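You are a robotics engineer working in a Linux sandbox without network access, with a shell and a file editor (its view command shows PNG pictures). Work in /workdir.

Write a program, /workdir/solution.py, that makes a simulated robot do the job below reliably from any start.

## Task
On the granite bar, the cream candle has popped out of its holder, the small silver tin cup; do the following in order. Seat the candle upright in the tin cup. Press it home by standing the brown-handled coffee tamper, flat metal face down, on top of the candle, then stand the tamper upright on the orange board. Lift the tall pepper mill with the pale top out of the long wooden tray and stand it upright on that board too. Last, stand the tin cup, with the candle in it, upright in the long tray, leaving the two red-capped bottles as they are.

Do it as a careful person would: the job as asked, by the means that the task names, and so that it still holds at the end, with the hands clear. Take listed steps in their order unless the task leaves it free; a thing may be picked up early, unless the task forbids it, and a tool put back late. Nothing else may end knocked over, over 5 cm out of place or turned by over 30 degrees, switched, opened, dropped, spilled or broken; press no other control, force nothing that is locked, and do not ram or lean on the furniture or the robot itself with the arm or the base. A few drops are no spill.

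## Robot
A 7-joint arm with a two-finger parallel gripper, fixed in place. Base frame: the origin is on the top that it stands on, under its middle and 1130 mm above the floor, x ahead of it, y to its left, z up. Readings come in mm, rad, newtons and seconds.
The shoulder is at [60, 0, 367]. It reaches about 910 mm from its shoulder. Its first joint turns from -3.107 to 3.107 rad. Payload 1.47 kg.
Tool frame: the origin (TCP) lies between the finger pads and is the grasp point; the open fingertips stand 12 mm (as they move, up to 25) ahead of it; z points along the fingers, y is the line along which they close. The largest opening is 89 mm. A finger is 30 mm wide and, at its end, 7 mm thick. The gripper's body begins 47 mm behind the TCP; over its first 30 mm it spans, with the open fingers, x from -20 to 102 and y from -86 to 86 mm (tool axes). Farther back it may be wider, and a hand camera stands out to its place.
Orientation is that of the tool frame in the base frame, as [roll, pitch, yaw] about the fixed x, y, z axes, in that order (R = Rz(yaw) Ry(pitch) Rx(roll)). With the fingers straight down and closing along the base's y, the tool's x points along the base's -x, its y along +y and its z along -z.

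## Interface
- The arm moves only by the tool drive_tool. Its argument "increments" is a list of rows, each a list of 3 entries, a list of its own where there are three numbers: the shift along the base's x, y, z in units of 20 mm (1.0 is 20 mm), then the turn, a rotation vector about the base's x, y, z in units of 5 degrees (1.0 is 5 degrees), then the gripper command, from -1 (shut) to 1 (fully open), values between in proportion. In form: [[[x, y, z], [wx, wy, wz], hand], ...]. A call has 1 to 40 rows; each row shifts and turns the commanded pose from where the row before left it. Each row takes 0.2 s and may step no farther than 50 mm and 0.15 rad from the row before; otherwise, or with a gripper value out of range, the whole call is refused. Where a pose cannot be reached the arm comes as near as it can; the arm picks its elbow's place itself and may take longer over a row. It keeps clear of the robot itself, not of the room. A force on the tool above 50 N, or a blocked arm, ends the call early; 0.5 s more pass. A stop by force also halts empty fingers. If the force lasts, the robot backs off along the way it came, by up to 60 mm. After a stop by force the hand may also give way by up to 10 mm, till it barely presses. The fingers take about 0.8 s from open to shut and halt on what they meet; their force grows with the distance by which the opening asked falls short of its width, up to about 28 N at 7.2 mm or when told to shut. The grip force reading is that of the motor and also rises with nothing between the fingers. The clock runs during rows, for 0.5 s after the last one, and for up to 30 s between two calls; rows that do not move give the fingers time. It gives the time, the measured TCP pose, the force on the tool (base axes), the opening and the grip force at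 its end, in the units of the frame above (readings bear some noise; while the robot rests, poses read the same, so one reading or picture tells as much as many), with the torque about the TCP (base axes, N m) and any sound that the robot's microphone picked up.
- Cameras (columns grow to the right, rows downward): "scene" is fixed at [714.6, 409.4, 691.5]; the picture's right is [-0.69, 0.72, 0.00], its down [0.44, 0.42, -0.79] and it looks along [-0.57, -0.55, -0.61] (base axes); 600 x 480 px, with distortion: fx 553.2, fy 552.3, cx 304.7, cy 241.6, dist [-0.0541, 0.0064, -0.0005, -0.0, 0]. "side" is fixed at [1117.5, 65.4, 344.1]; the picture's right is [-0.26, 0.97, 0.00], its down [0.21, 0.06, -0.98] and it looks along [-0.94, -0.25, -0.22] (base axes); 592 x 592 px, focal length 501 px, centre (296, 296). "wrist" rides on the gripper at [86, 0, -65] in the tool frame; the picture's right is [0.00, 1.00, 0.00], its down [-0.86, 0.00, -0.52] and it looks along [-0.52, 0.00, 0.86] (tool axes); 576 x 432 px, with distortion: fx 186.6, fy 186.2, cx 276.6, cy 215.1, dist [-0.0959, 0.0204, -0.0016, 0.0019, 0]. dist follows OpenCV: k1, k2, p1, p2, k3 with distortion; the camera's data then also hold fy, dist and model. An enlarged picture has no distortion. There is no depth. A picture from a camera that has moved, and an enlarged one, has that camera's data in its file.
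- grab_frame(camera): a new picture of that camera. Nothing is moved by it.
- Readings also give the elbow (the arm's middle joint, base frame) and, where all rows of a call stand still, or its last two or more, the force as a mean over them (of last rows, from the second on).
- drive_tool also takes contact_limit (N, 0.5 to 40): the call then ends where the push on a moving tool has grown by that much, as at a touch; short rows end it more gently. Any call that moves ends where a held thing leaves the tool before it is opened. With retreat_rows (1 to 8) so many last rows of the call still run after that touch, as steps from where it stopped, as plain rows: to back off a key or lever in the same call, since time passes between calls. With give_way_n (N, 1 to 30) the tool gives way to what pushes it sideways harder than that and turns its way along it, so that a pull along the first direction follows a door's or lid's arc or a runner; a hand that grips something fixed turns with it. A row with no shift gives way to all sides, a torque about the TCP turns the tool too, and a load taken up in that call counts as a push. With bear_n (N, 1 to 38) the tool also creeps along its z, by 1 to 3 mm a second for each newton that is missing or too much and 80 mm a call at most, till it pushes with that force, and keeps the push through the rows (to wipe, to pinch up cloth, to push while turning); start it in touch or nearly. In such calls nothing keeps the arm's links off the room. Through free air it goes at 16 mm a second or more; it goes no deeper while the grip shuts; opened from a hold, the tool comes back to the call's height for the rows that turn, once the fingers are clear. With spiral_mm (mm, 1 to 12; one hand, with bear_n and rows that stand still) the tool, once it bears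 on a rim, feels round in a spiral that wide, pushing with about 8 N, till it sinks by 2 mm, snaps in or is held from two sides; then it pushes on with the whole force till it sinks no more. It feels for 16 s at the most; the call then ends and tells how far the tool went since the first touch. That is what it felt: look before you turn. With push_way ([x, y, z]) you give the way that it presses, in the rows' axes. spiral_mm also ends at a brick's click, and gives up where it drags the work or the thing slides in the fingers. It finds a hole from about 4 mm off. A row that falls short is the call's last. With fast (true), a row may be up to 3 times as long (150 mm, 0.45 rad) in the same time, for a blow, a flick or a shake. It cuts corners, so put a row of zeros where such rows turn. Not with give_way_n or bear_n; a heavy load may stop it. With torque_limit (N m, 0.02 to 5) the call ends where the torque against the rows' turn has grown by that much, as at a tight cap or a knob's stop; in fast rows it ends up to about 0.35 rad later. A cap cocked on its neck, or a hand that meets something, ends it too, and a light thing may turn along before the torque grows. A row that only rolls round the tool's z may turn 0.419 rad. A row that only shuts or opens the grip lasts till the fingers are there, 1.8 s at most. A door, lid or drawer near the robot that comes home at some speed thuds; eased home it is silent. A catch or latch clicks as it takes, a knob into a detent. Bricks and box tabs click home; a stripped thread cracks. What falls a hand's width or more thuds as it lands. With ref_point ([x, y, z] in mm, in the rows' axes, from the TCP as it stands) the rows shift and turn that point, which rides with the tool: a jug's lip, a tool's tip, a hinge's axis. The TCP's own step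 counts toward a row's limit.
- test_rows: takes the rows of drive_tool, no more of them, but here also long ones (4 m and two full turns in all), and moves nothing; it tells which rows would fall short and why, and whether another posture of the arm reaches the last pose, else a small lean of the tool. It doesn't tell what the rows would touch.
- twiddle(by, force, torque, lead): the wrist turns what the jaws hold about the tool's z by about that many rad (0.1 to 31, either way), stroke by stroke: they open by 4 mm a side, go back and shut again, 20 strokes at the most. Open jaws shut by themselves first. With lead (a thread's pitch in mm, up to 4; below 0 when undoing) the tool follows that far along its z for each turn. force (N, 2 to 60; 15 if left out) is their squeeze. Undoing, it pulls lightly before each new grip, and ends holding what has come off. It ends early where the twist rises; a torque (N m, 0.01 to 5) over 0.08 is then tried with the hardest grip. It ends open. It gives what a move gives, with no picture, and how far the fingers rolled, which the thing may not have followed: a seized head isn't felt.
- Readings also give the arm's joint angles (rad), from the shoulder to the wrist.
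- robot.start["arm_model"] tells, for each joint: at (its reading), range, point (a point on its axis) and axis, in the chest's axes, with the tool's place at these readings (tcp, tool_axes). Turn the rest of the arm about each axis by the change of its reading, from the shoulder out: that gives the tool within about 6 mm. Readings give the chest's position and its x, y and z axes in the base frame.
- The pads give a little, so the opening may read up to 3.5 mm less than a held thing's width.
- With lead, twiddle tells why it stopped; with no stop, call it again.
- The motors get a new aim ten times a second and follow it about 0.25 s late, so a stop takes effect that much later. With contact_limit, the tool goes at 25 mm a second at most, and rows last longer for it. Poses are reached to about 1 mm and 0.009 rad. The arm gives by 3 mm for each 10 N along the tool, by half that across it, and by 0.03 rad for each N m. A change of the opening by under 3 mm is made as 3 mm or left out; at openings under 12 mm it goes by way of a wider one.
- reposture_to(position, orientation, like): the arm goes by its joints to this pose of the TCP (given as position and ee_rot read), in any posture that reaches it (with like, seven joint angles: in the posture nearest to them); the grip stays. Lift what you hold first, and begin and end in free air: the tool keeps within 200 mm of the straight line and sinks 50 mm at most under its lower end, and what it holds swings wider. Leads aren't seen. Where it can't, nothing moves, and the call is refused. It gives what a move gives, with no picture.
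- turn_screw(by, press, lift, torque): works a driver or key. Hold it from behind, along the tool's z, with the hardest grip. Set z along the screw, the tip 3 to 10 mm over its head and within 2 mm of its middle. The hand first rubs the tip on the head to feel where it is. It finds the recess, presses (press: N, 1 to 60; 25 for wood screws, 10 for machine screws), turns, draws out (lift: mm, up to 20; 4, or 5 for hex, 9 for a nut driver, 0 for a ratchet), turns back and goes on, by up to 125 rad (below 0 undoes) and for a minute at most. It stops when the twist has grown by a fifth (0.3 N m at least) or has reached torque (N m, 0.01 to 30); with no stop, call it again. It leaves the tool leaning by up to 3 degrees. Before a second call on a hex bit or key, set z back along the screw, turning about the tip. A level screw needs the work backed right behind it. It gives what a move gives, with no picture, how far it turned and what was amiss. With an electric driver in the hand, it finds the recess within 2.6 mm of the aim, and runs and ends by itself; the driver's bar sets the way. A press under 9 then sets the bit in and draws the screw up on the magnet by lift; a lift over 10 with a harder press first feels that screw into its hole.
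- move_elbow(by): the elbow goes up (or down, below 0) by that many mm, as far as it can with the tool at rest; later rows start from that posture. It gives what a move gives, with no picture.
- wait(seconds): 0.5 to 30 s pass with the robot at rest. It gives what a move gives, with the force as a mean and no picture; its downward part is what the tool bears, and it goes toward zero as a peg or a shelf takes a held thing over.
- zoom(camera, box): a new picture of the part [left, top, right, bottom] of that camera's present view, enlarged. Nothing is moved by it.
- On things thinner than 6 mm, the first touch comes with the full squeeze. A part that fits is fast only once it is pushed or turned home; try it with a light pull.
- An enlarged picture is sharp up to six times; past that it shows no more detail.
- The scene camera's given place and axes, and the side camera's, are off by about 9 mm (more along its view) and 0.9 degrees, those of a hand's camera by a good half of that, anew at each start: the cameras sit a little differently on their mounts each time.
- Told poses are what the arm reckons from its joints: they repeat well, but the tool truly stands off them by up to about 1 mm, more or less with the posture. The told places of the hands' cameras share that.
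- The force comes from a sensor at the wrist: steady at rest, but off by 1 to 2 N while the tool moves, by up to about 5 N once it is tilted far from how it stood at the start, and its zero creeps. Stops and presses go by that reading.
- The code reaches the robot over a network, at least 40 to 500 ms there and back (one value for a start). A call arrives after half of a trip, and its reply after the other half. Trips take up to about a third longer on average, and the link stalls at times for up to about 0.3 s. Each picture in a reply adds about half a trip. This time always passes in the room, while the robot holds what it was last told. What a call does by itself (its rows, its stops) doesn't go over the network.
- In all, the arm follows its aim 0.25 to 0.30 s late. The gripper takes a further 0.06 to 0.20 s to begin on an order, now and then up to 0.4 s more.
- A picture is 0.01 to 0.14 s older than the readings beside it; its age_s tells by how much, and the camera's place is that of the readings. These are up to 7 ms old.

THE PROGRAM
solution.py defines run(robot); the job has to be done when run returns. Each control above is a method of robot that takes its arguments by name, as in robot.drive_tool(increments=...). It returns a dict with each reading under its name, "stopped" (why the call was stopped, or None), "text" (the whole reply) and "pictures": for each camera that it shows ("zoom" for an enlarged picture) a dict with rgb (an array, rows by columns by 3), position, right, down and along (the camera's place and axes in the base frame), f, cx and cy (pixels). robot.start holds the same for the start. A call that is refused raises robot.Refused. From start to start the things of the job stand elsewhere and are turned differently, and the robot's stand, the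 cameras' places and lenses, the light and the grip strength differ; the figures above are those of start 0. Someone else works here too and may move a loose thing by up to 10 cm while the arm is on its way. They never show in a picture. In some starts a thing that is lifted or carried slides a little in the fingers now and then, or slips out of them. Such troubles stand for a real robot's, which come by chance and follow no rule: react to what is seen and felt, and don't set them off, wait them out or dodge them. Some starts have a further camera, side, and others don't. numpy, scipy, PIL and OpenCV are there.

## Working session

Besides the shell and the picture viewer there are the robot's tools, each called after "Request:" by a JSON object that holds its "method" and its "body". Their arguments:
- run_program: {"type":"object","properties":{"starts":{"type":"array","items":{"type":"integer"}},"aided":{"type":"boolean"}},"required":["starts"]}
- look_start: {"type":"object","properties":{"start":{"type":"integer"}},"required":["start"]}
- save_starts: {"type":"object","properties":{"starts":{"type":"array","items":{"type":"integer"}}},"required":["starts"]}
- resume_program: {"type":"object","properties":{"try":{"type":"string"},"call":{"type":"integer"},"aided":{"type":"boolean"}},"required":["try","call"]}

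Start 0 reads:
clock: 0.0
position: [447.6, -243.3, 298.9]
ee_rot: [-3.141, 0.0, 3.141]
ft_force: [0.0, 0.0, 0.0]
moment: [0.0, 0.0, 0.0]
grip_width: 88.8
gripper_force: 0.1
joint angles: [-0.609, -0.009, 0.047, 2.135, 0.002, 1.016, 2.58]
elbow: [102.0, -25.9, 660.1]
chest position: [0.1, -0.1, 366.9]
chest axes: [[1.0, 0.0004, 0.0], [-0.0004, 1.0, 0.0], [0.0, 0.0, 1.0]]
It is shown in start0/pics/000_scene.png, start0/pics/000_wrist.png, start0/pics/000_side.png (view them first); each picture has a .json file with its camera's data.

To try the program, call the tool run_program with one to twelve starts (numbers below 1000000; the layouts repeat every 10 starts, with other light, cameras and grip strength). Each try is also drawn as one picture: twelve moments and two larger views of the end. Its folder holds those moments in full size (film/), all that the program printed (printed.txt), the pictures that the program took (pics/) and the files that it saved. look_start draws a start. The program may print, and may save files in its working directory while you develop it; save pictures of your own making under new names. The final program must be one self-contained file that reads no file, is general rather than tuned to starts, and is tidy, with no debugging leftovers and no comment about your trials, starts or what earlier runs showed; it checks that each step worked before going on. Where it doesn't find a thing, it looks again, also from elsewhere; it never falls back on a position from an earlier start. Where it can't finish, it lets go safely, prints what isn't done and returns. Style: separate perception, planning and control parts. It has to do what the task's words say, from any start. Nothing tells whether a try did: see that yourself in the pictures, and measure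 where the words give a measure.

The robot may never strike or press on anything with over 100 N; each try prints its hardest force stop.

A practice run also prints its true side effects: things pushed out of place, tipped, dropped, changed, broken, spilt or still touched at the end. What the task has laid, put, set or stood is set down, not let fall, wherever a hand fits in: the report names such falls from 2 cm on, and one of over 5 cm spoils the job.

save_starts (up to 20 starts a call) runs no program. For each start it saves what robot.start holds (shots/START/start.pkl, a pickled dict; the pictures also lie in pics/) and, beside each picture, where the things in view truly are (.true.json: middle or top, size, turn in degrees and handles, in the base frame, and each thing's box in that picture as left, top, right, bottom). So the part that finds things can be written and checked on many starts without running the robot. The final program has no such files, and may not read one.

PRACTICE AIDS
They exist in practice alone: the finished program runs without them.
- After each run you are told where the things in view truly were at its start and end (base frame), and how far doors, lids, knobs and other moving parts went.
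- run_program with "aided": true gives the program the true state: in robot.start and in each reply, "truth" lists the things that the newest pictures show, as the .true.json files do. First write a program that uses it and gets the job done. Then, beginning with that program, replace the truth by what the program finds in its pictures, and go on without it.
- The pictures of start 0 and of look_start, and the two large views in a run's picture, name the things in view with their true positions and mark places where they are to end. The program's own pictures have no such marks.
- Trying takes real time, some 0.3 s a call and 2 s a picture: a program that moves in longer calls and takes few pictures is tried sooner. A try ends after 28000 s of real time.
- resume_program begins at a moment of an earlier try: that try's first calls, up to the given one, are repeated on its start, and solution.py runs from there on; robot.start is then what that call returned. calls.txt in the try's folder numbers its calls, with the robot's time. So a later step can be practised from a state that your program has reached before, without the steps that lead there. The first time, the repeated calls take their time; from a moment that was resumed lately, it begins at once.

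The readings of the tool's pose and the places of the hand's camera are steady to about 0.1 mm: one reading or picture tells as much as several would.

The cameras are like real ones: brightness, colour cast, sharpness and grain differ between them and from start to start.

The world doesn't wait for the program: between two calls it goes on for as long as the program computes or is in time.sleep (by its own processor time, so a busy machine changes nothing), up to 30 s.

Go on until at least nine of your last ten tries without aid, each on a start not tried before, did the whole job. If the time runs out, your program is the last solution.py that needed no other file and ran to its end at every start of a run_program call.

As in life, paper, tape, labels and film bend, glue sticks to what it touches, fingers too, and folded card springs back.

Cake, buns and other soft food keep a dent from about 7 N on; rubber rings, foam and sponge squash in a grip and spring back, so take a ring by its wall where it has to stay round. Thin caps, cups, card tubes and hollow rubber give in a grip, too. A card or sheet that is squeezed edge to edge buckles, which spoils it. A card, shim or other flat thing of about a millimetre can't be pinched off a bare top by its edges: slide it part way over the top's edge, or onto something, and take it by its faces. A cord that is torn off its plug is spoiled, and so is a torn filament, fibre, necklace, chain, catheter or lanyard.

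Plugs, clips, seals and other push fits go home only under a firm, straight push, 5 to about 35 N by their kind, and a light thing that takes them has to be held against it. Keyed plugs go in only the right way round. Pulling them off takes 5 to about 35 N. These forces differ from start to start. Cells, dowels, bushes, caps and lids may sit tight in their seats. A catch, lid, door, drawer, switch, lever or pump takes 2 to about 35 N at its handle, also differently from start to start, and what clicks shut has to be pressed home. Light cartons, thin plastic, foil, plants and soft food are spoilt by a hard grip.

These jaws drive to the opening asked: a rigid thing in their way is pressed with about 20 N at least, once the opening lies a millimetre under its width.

```bash
cd /workdir; ls -laR . | head -50; cat start0/pics/*.json; nproc; python3 -c "import cv2,scipy,numpy;print(cv2.__version__,scipy.__version__,numpy.__version__)"; pip list 2>/dev/null
```

```text
.:
total 16
drwxr-xr-x  4 agent agent 4096 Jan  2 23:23 .
drwxr-xr-x 22 root  root  4096 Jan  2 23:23 ..
drwxr-xr-x  2 agent agent 4096 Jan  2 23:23 pics
drwxr-xr-x  3 agent agent 4096 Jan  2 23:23 start0

./pics:
total 8
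drwxr-xr-x 2 agent agent 4096 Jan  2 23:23 .
drwxr-xr-x 4 agent agent 4096 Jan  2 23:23 ..

./start0:
total 12
drwxr-xr-x 3 agent agent 4096 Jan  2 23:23 .
drwxr-xr-x 4 agent agent 4096 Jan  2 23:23 ..
drwxr-xr-x 2 agent agent 4096 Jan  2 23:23 pics

./start0/pics:
total 1456
drwxr-xr-x 2 agent agent   4096 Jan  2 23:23 .
drwxr-xr-x 3 agent agent   4096 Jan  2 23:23 ..
-rw-r--r-- 1 agent agent    271 Jan  1  1970 000_scene.json
-rw-r--r-- 1 agent agent 479544 Jan  1  1970 000_scene.png
-rw-r--r-- 1 agent agent    193 Jan  1  1970 000_side.json
-rw-r--r-- 1 agent agent 587941 Jan  1  1970 000_side.png
-rw-r--r-- 1 agent agent    272 Jan  1  1970 000_wrist.json
-rw-r--r-- 1 agent agent 394997 Jan  1  1970 000_wrist.png
{"position": [714.6, 409.4, 691.5], "right": [-0.692, 0.7219, 0.0], "down": [0.4428, 0.4245, -0.7898], "along": [-0.5701, -0.5466, -0.6134], "f": 553.2, "cx": 304.7, "cy": 241.6, "fy": 552.3, "dist": [-0.0541, 0.0064, -0.0005, -0.0, 0], "model": "radial", "age_s": 0.025}{"position": [1117.5, 65.4, 344.1], "right": [-0.2551, 0.9669, 0.0], "down": [0.2096, 0.0553, -0.9762], "along": [-0.9439, -0.249, -0.2167], "f": 500.9, "cx": 296.0, "cy": 296.0, "age_s": 0.03}{"position": [360.6, -244.5, 363.5], "right": [0.0001, 1.0, 0.0004], "down": [0.8562, -0.0002, 0.5168], "along": [0.5168, 0.0003, -0.8562], "f": 186.6, "cx": 276.6, "cy": 215.1, "fy": 186.2, "dist": [-0.0959, 0.0204, -0.0016, 0.0019, 0], "model": "radial", "age_s": 0.048}2
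4.12.0 1.16.1 2.3.5
```

View /workdir/start0/pics/000_scene.png

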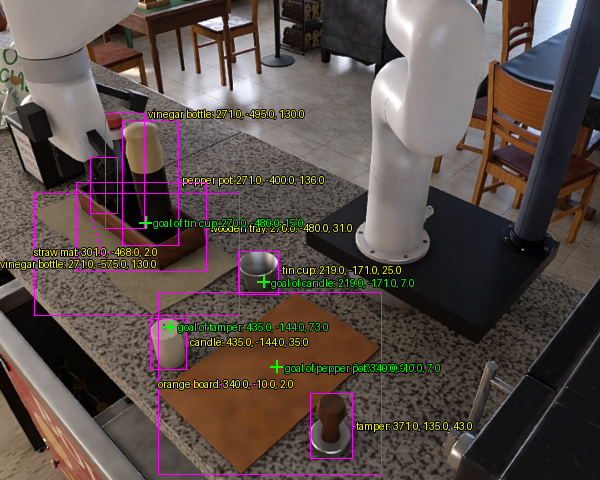

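View /workdir/start0/pics/000_wrist.png

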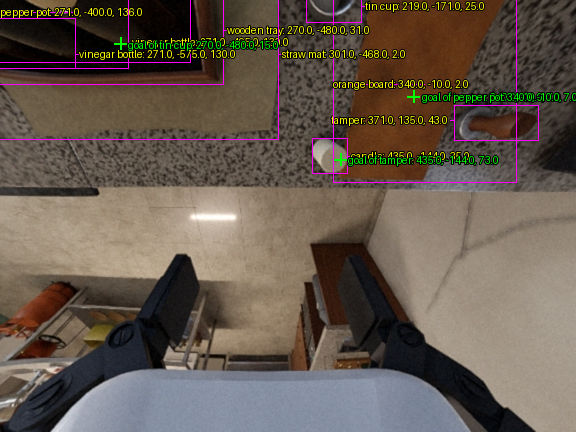

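View /workdir/start0/pics/000_side.png

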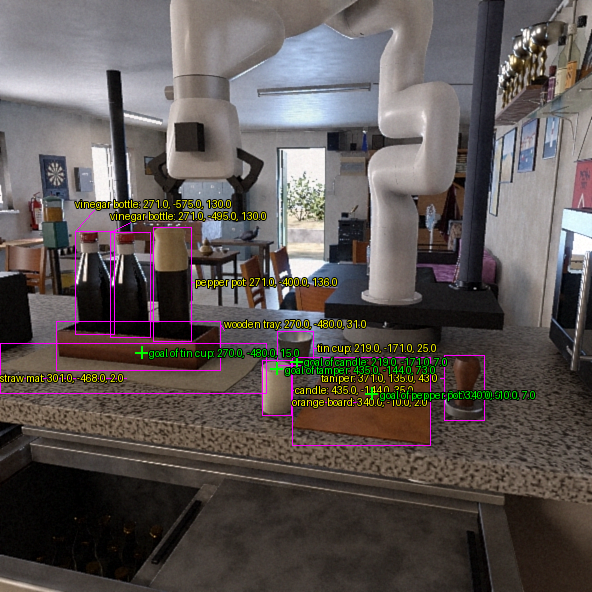

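Request:
{"method": "save_starts", "body": {"starts": [0,1,2,3,4,5,6,7,8,9,10,11,12,13,14,15,16,17,18,19]}}

```text
shots/0: start.pkl, pics/000_scene.true.json, pics/000_wrist.true.json, pics/000_side.true.json
shots/1: start.pkl, pics/000_scene.true.json, pics/000_wrist.true.json, pics/000_side.true.json
shots/2: start.pkl, pics/000_scene.true.json, pics/000_wrist.true.json, pics/000_side.true.json
shots/3: start.pkl, pics/000_scene.true.json, pics/000_wrist.true.json, pics/000_side.true.json
shots/4: start.pkl, pics/000_scene.true.json, pics/000_wrist.true.json, pics/000_side.true.json
shots/5: start.pkl, pics/000_scene.true.json, pics/000_wrist.true.json, pics/000_side.true.json
shots/6: start.pkl, pics/000_scene.true.json, pics/000_wrist.true.json, pics/000_side.true.json
shots/7: start.pkl, pics/000_scene.true.json, pics/000_wrist.true.json, pics/000_side.true.json
shots/8: start.pkl, pics/000_scene.true.json, pics/000_wrist.true.json, pics/000_side.true.json
shots/9: start.pkl, pics/000_scene.true.json, pics/000_wrist.true.json, pics/000_side.true.json
shots/10: start.pkl, pics/000_scene.true.json, pics/000_wrist.true.json, pics/000_side.true.json
shots/11: start.pkl, pics/000_scene.true.json, pics/000_wrist.true.json, pics/000_side.true.json
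shots/12: start.pkl, pics/000_scene.true.json, pics/000_wrist.true.json, pics/000_side.true.json
shots/13: start.pkl, pics/000_scene.true.json, pics/000_wrist.true.json, pics/000_side.true.json
shots/14: start.pkl, pics/000_scene.true.json, pics/000_wrist.true.json, pics/000_side.true.json
shots/15: start.pkl, pics/000_scene.true.json, pics/000_wrist.true.json, pics/000_side.true.json
shots/16: start.pkl, pics/000_scene.true.json, pics/000_wrist.true.json, pics/000_side.true.json
shots/17: start.pkl, pics/000_scene.true.json, pics/000_wrist.true.json, pics/000_side.true.json
shots/18: start.pkl, pics/000_scene.true.json, pics/000_wrist.true.json, pics/000_side.true.json
shots/19: start.pkl, pics/000_scene.true.json, pics/000_wrist.true.json, pics/000_side.true.json
```

```bash
cd /workdir; cat shots/0/pics/000_scene.true.json; echo; ls shots/0/pics; python3 -c "
import pickle
d=pickle.load(open('shots/0/start.pkl','rb'))
for k,v in d.items():
    if k=='pictures':
        for c,p in v.items(): print(c,{a:(b if a!='rgb' else b.shape) for a,b in p.items()})
    else: print(k,v)
"
```

```text
{"time_s": 0.0, "things": [{"name": "candle", "centre": [435.0, -144.0, 35.0], "size": [44.0, 44.0, 70.0], "yaw": -54.0, "tilt": 0, "foot_top_z": [0.0, 70.0], "box": [150, 318, 186, 369]}, {"name": "tin cup", "centre": [219.0, -171.0, 25.0], "size": [70.0, 67.0, 51.0], "yaw": -12.0, "tilt": 0, "foot_top_z": [0.0, 51.0], "box": [238, 251, 278, 294]}, {"name": "tamper", "centre": [371.0, 135.0, 43.0], "size": [57.0, 57.0, 85.0], "yaw": 56.0, "tilt": 0, "foot_top_z": [0.0, 85.0], "box": [310, 393, 352, 458]}, {"name": "orange board", "centre": [340.0, -10.0, 2.0], "size": [190.0, 300.0, 4.0], "yaw": 90.0, "tilt": 0, "foot_top_z": [0.0, 4.0], "box": [158, 292, 381, 474]}, {"name": "pepper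 pot", "centre": [271.0, -400.0, 136.0], "size": [64.0, 64.0, 247.0], "yaw": 90.0, "tilt": 0, "foot_top_z": [12.0, 260.0], "box": [122, 121, 178, 245]}, {"name": "wooden tray", "centre": [270.0, -480.0, 31.0], "size": [300.0, 110.0, 55.0], "yaw": 90.0, "tilt": 0, "foot_top_z": [3.0, 59.0], "box": [76, 182, 206, 271]}, {"name": "vinegar bottle", "centre": [271.0, -495.0, 130.0], "size": [68.0, 68.0, 235.0], "yaw": -105.0, "tilt": 0, "foot_top_z": [12.0, 248.0], "box": [105, 113, 144, 228]}, {"name": "straw mat", "centre": [301.0, -468.0, 2.0], "corners": [[204.0, -237.0, 2.0], [206.0, -694.0, 2.0], [403.0, -703.0, 2.0], [401.0, -246.0, 2.0]], "top_z": 4.0, "own_corners": [[403.0, -703.0, 2.0], [401.0, -246.0, 2.0], [204.0, -237.0, 2.0], [206.0, -694.0, 2.0]], "lies_open": 1.0, "box": [34, 193, 239, 315]}, {"name": "vinegar bottle", "centre": [271.0, -575.0, 130.0], "size": [68.0, 68.0, 235.0], "yaw": -143.0, "tilt": 0, "foot_top_z": [12.0, 248.0], "box": [90, 157, 117, 213]}]}
000_scene.json
000_scene.png
000_scene.true.json
000_side.json
000_side.png
000_side.true.json
000_wrist.json
000_wrist.png
000_wrist.true.json
stopped None
text clock: 0.0
position: [447.6, -243.3, 298.9]
ee_rot: [-3.141, 0.0, 3.141]
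ft_force: [0.0, 0.0, 0.0]
moment: [0.0, 0.0, 0.0]
grip_width: 88.8
gripper_force: 0.1
joint angles: [-0.609, -0.009, 0.047, 2.135, 0.002, 1.016, 2.58]
elbow: [102.0, -25.9, 660.1]
chest position: [0.1, -0.1, 366.9]
chest axes: [[1.0, 0.0004, 0.0], [-0.0004, 1.0, 0.0], [0.0, 0.0, 1.0]]
clock 0.0
position [447.6, -243.3, 298.9]
ee_rot [-3.141, 0.0, 3.141]
ft_force [0.0, 0.0, 0.0]
moment [0.0, 0.0, 0.0]
grip_width 88.8
gripper_force 0.1
joint angles [-0.609, -0.009, 0.047, 2.135, 0.002, 1.016, 2.58]
elbow [102.0, -25.9, 660.1]
chest position [0.1, -0.1, 366.9]
chest axes [[1.0, 0.0004, 0.0], [-0.0004, 1.0, 0.0], [0.0, 0.0, 1.0]]
scene {'position': array([714.6, 409.4, 691.5]), 'right': array([-0.692 ,  0.7219,  0.    ]), 'down': array([ 0.4428,  0.4245, -0.7898]), 'along': array([-0.5701, -0.5466, -0.6134]), 'f': 553.2, 'cx': 304.7, 'cy': 241.6, 'fy': 552.3, 'dist': array([-0.0541,  0.0064, -0.0005, -0.    ,  0.    ]), 'model': 'radial', 'age_s': 0.025, 'rgb': (480, 600, 3)}
wrist {'position': array([ 360.6, -244.5,  363.5]), 'right': array([1.e-04, 1.e+00, 4.e-04]), 'down': array([ 8.562e-01, -2.000e-04,  5.168e-01]), 'along': array([ 5.168e-01,  3.000e-04, -8.562e-01]), 'f': 186.6, 'cx': 276.6, 'cy': 215.1, 'fy': 186.2, 'dist': array([-0.0959,  0.0204, -0.0016,  0.0019,  0.    ]), 'model': 'radial', 'age_s': 0.048, 'rgb': (432, 576, 3)}
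side {'position': array([1117.5,   65.4,  344.1]), 'right': array([-0.2551,  0.9669,  0.    ]), 'down': array([ 0.2096,  0.0553, -0.9762]), 'along': array([-0.9439, -0.249 , -0.2167]), 'f': 500.9, 'cx': 296.0, 'cy': 296.0, 'age_s': 0.03, 'rgb': (592, 592, 3)}
arm_model {'at': [-0.60877, -0.00873, 0.04782, 2.13524, 0.00105, 1.01543, 2.57995], 'range': [[-3.05433, 3.05433], [-2.02458, 2.05949], [-3.05433, 3.05433], [-0.05236, 3.15905], [-3.05433, 3.05433], [-1.65806, 3.10669], [-3.05433, 3.05433]], 'point': [[60.0, 0.0, 0.0], [60.0, 0.0, 0.0], [57.9, 1.5, 293.0], [102.4, -26.5, 293.5], [383.3, -203.1, 178.6], [383.3, -203.1, 178.6], [447.7, -243.5, 81.6]], 'axis': [[0.0, 0.0, 1.0], [0.5719, 0.8203, 0.0], [-0.0071, 0.005, 1.0], [0.532, 0.8467, -0.0004], [0.7192, -0.4521, -0.5275], [0.5324, 0.8465, 0.0004], [-0.0001, 0.0005, -1.0]], 'slides': [False, False, False, False, False, False, False], 'tcp': [447.6, -243.4, -68.2], 'tool_axes': [[-1.0, -0.0002, 0.0001], [-0.0002, 1.0, 0.0005], [-0.0001, 0.0005, -1.0]]}
```

```bash
cd /workdir; mkdir -p tmp; python3 -c "
import pickle,numpy as np,cv2
for cam in ['scene','side','wrist']:
  for part,rng in enumerate([range(0,6),range(6,12)]):
    ims=[]
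    for s in rng:
        d=pickle.load(open(f'shots/{s}/start.pkl','rb'))
        p=d['pictures'].get(cam)
        im=p['rgb'][:,:,::-1].copy() if p else np.zeros((480,600,3),np.uint8)
        print(s,cam,im.shape,p and p['position'],p and p['f'], d['position'])
        c=np.zeros((600,660,3),np.uint8); h,w=im.shape[:2]; c[:min(h,600),:min(w,660)]=im[:600,:660]
        cv2.putText(c,str(s),(10,30),0,1,(0,255,0),2)
        ims.append(c)
    cv2.imwrite(f'tmp/{cam}{part}.png',np.vstack([np.hstack(ims[:3]),np.hstack(ims[3:])]))
"
```

```text
0 scene (480, 600, 3) [714.6 409.4 691.5] 553.2 [447.6, -243.3, 298.9]
1 scene (480, 600, 3) [ 985.8  516.7 1048.1] 606.5 [442.3, -138.8, 306.0]
2 scene (480, 600, 3) [724.8 311.9 864. ] 503.5 [356.3, -246.9, 357.7]
3 scene (480, 600, 3) [ 486.9 -897.2  710.5] 442.2 [460.7, -44.1, 314.8]
4 scene (480, 600, 3) [ 723.8 -482.   954.1] 484.9 [453.9, 93.0, 290.7]
5 scene (480, 600, 3) [917.1 331.2 724.3] 475.4 [424.2, -226.8, 372.8]
6 scene (480, 600, 3) [747.7 479.6 687.5] 549.9 [254.6, -306.4, 283.0]
7 scene (480, 600, 3) [681.4 495.3 761.2] 495.4 [450.2, -105.9, 315.3]
8 scene (480, 600, 3) [810.7 470.2 642.7] 511.6 [366.6, -352.6, 302.2]
9 scene (480, 600, 3) [832.2 534.1 679.5] 525.2 [414.6, 336.5, 354.1]
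10 scene (480, 600, 3) [1255.9  100.5  899.4] 606.5 [249.6, -393.4, 312.4]
11 scene (480, 600, 3) [1021.3  203.8  655.5] 556.2 [468.4, -195.5, 308.3]
0 side (592, 592, 3) [1117.5   65.4  344.1] 500.9 [447.6, -243.3, 298.9]
1 side (592, 592, 3) [1178.9  -56.9  454.8] 471.7 [442.3, -138.8, 306.0]
2 side (592, 592, 3) [1155.8  122.4  333.3] 481.3 [356.3, -246.9, 357.7]
3 side (592, 592, 3) [1050.7  169.3  556.3] 490.5 [460.7, -44.1, 314.8]
4 side (592, 592, 3) [1012.8  386.1  489.4] 647.5 [453.9, 93.0, 290.7]
5 side (592, 592, 3) [1516.7  -42.9  426.3] 620.5 [424.2, -226.8, 372.8]
6 side (592, 592, 3) [2189.2  418.9 1064.7] 813.3 [254.6, -306.4, 283.0]
7 side (592, 592, 3) [1095.9  178.4  477.2] 498.1 [450.2, -105.9, 315.3]
8 side (592, 592, 3) [1798.1  258.2  688.1] 813.3 [366.6, -352.6, 302.2]
9 side (592, 592, 3) [1802.3  430.   658.5] 813.3 [414.6, 336.5, 354.1]
10 side (592, 592, 3) [804.5 501.  401.3] 582.7 [249.6, -393.4, 312.4]
11 side (592, 592, 3) [2362.6  209.2  772.5] 813.3 [468.4, -195.5, 308.3]
0 wrist (432, 576, 3) [ 360.6 -244.5  363.5] 186.6 [447.6, -243.3, 298.9]
1 wrist (432, 576, 3) [ 355.2 -139.7  370.5] 186.6 [442.3, -138.8, 306.0]
2 wrist (432, 576, 3) [ 269.4 -248.2  422.4] 186.6 [356.3, -246.9, 357.7]
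3 wrist (432, 576, 3) [373.7 -45.2 379.5] 186.6 [460.7, -44.1, 314.8]
4 wrist (432, 576, 3) [366.8  91.9 355.6] 186.6 [453.9, 93.0, 290.7]
5 wrist (432, 576, 3) [ 337.2 -228.   437.6] 186.6 [424.2, -226.8, 372.8]
6 wrist (432, 576, 3) [ 167.4 -307.3  347.3] 186.6 [254.6, -306.4, 283.0]
7 wrist (432, 576, 3) [ 363.3 -106.9  380.2] 186.6 [450.2, -105.9, 315.3]
8 wrist (432, 576, 3) [ 279.5 -354.   366.9] 186.6 [366.6, -352.6, 302.2]
9 wrist (432, 576, 3) [327.6 335.4 418.8] 186.6 [414.6, 336.5, 354.1]
10 wrist (432, 576, 3) [ 162.6 -394.6  377.1] 186.6 [249.6, -393.4, 312.4]
11 wrist (432, 576, 3) [ 381.1 -197.   373. ] 186.6 [468.4, -195.5, 308.3]
```

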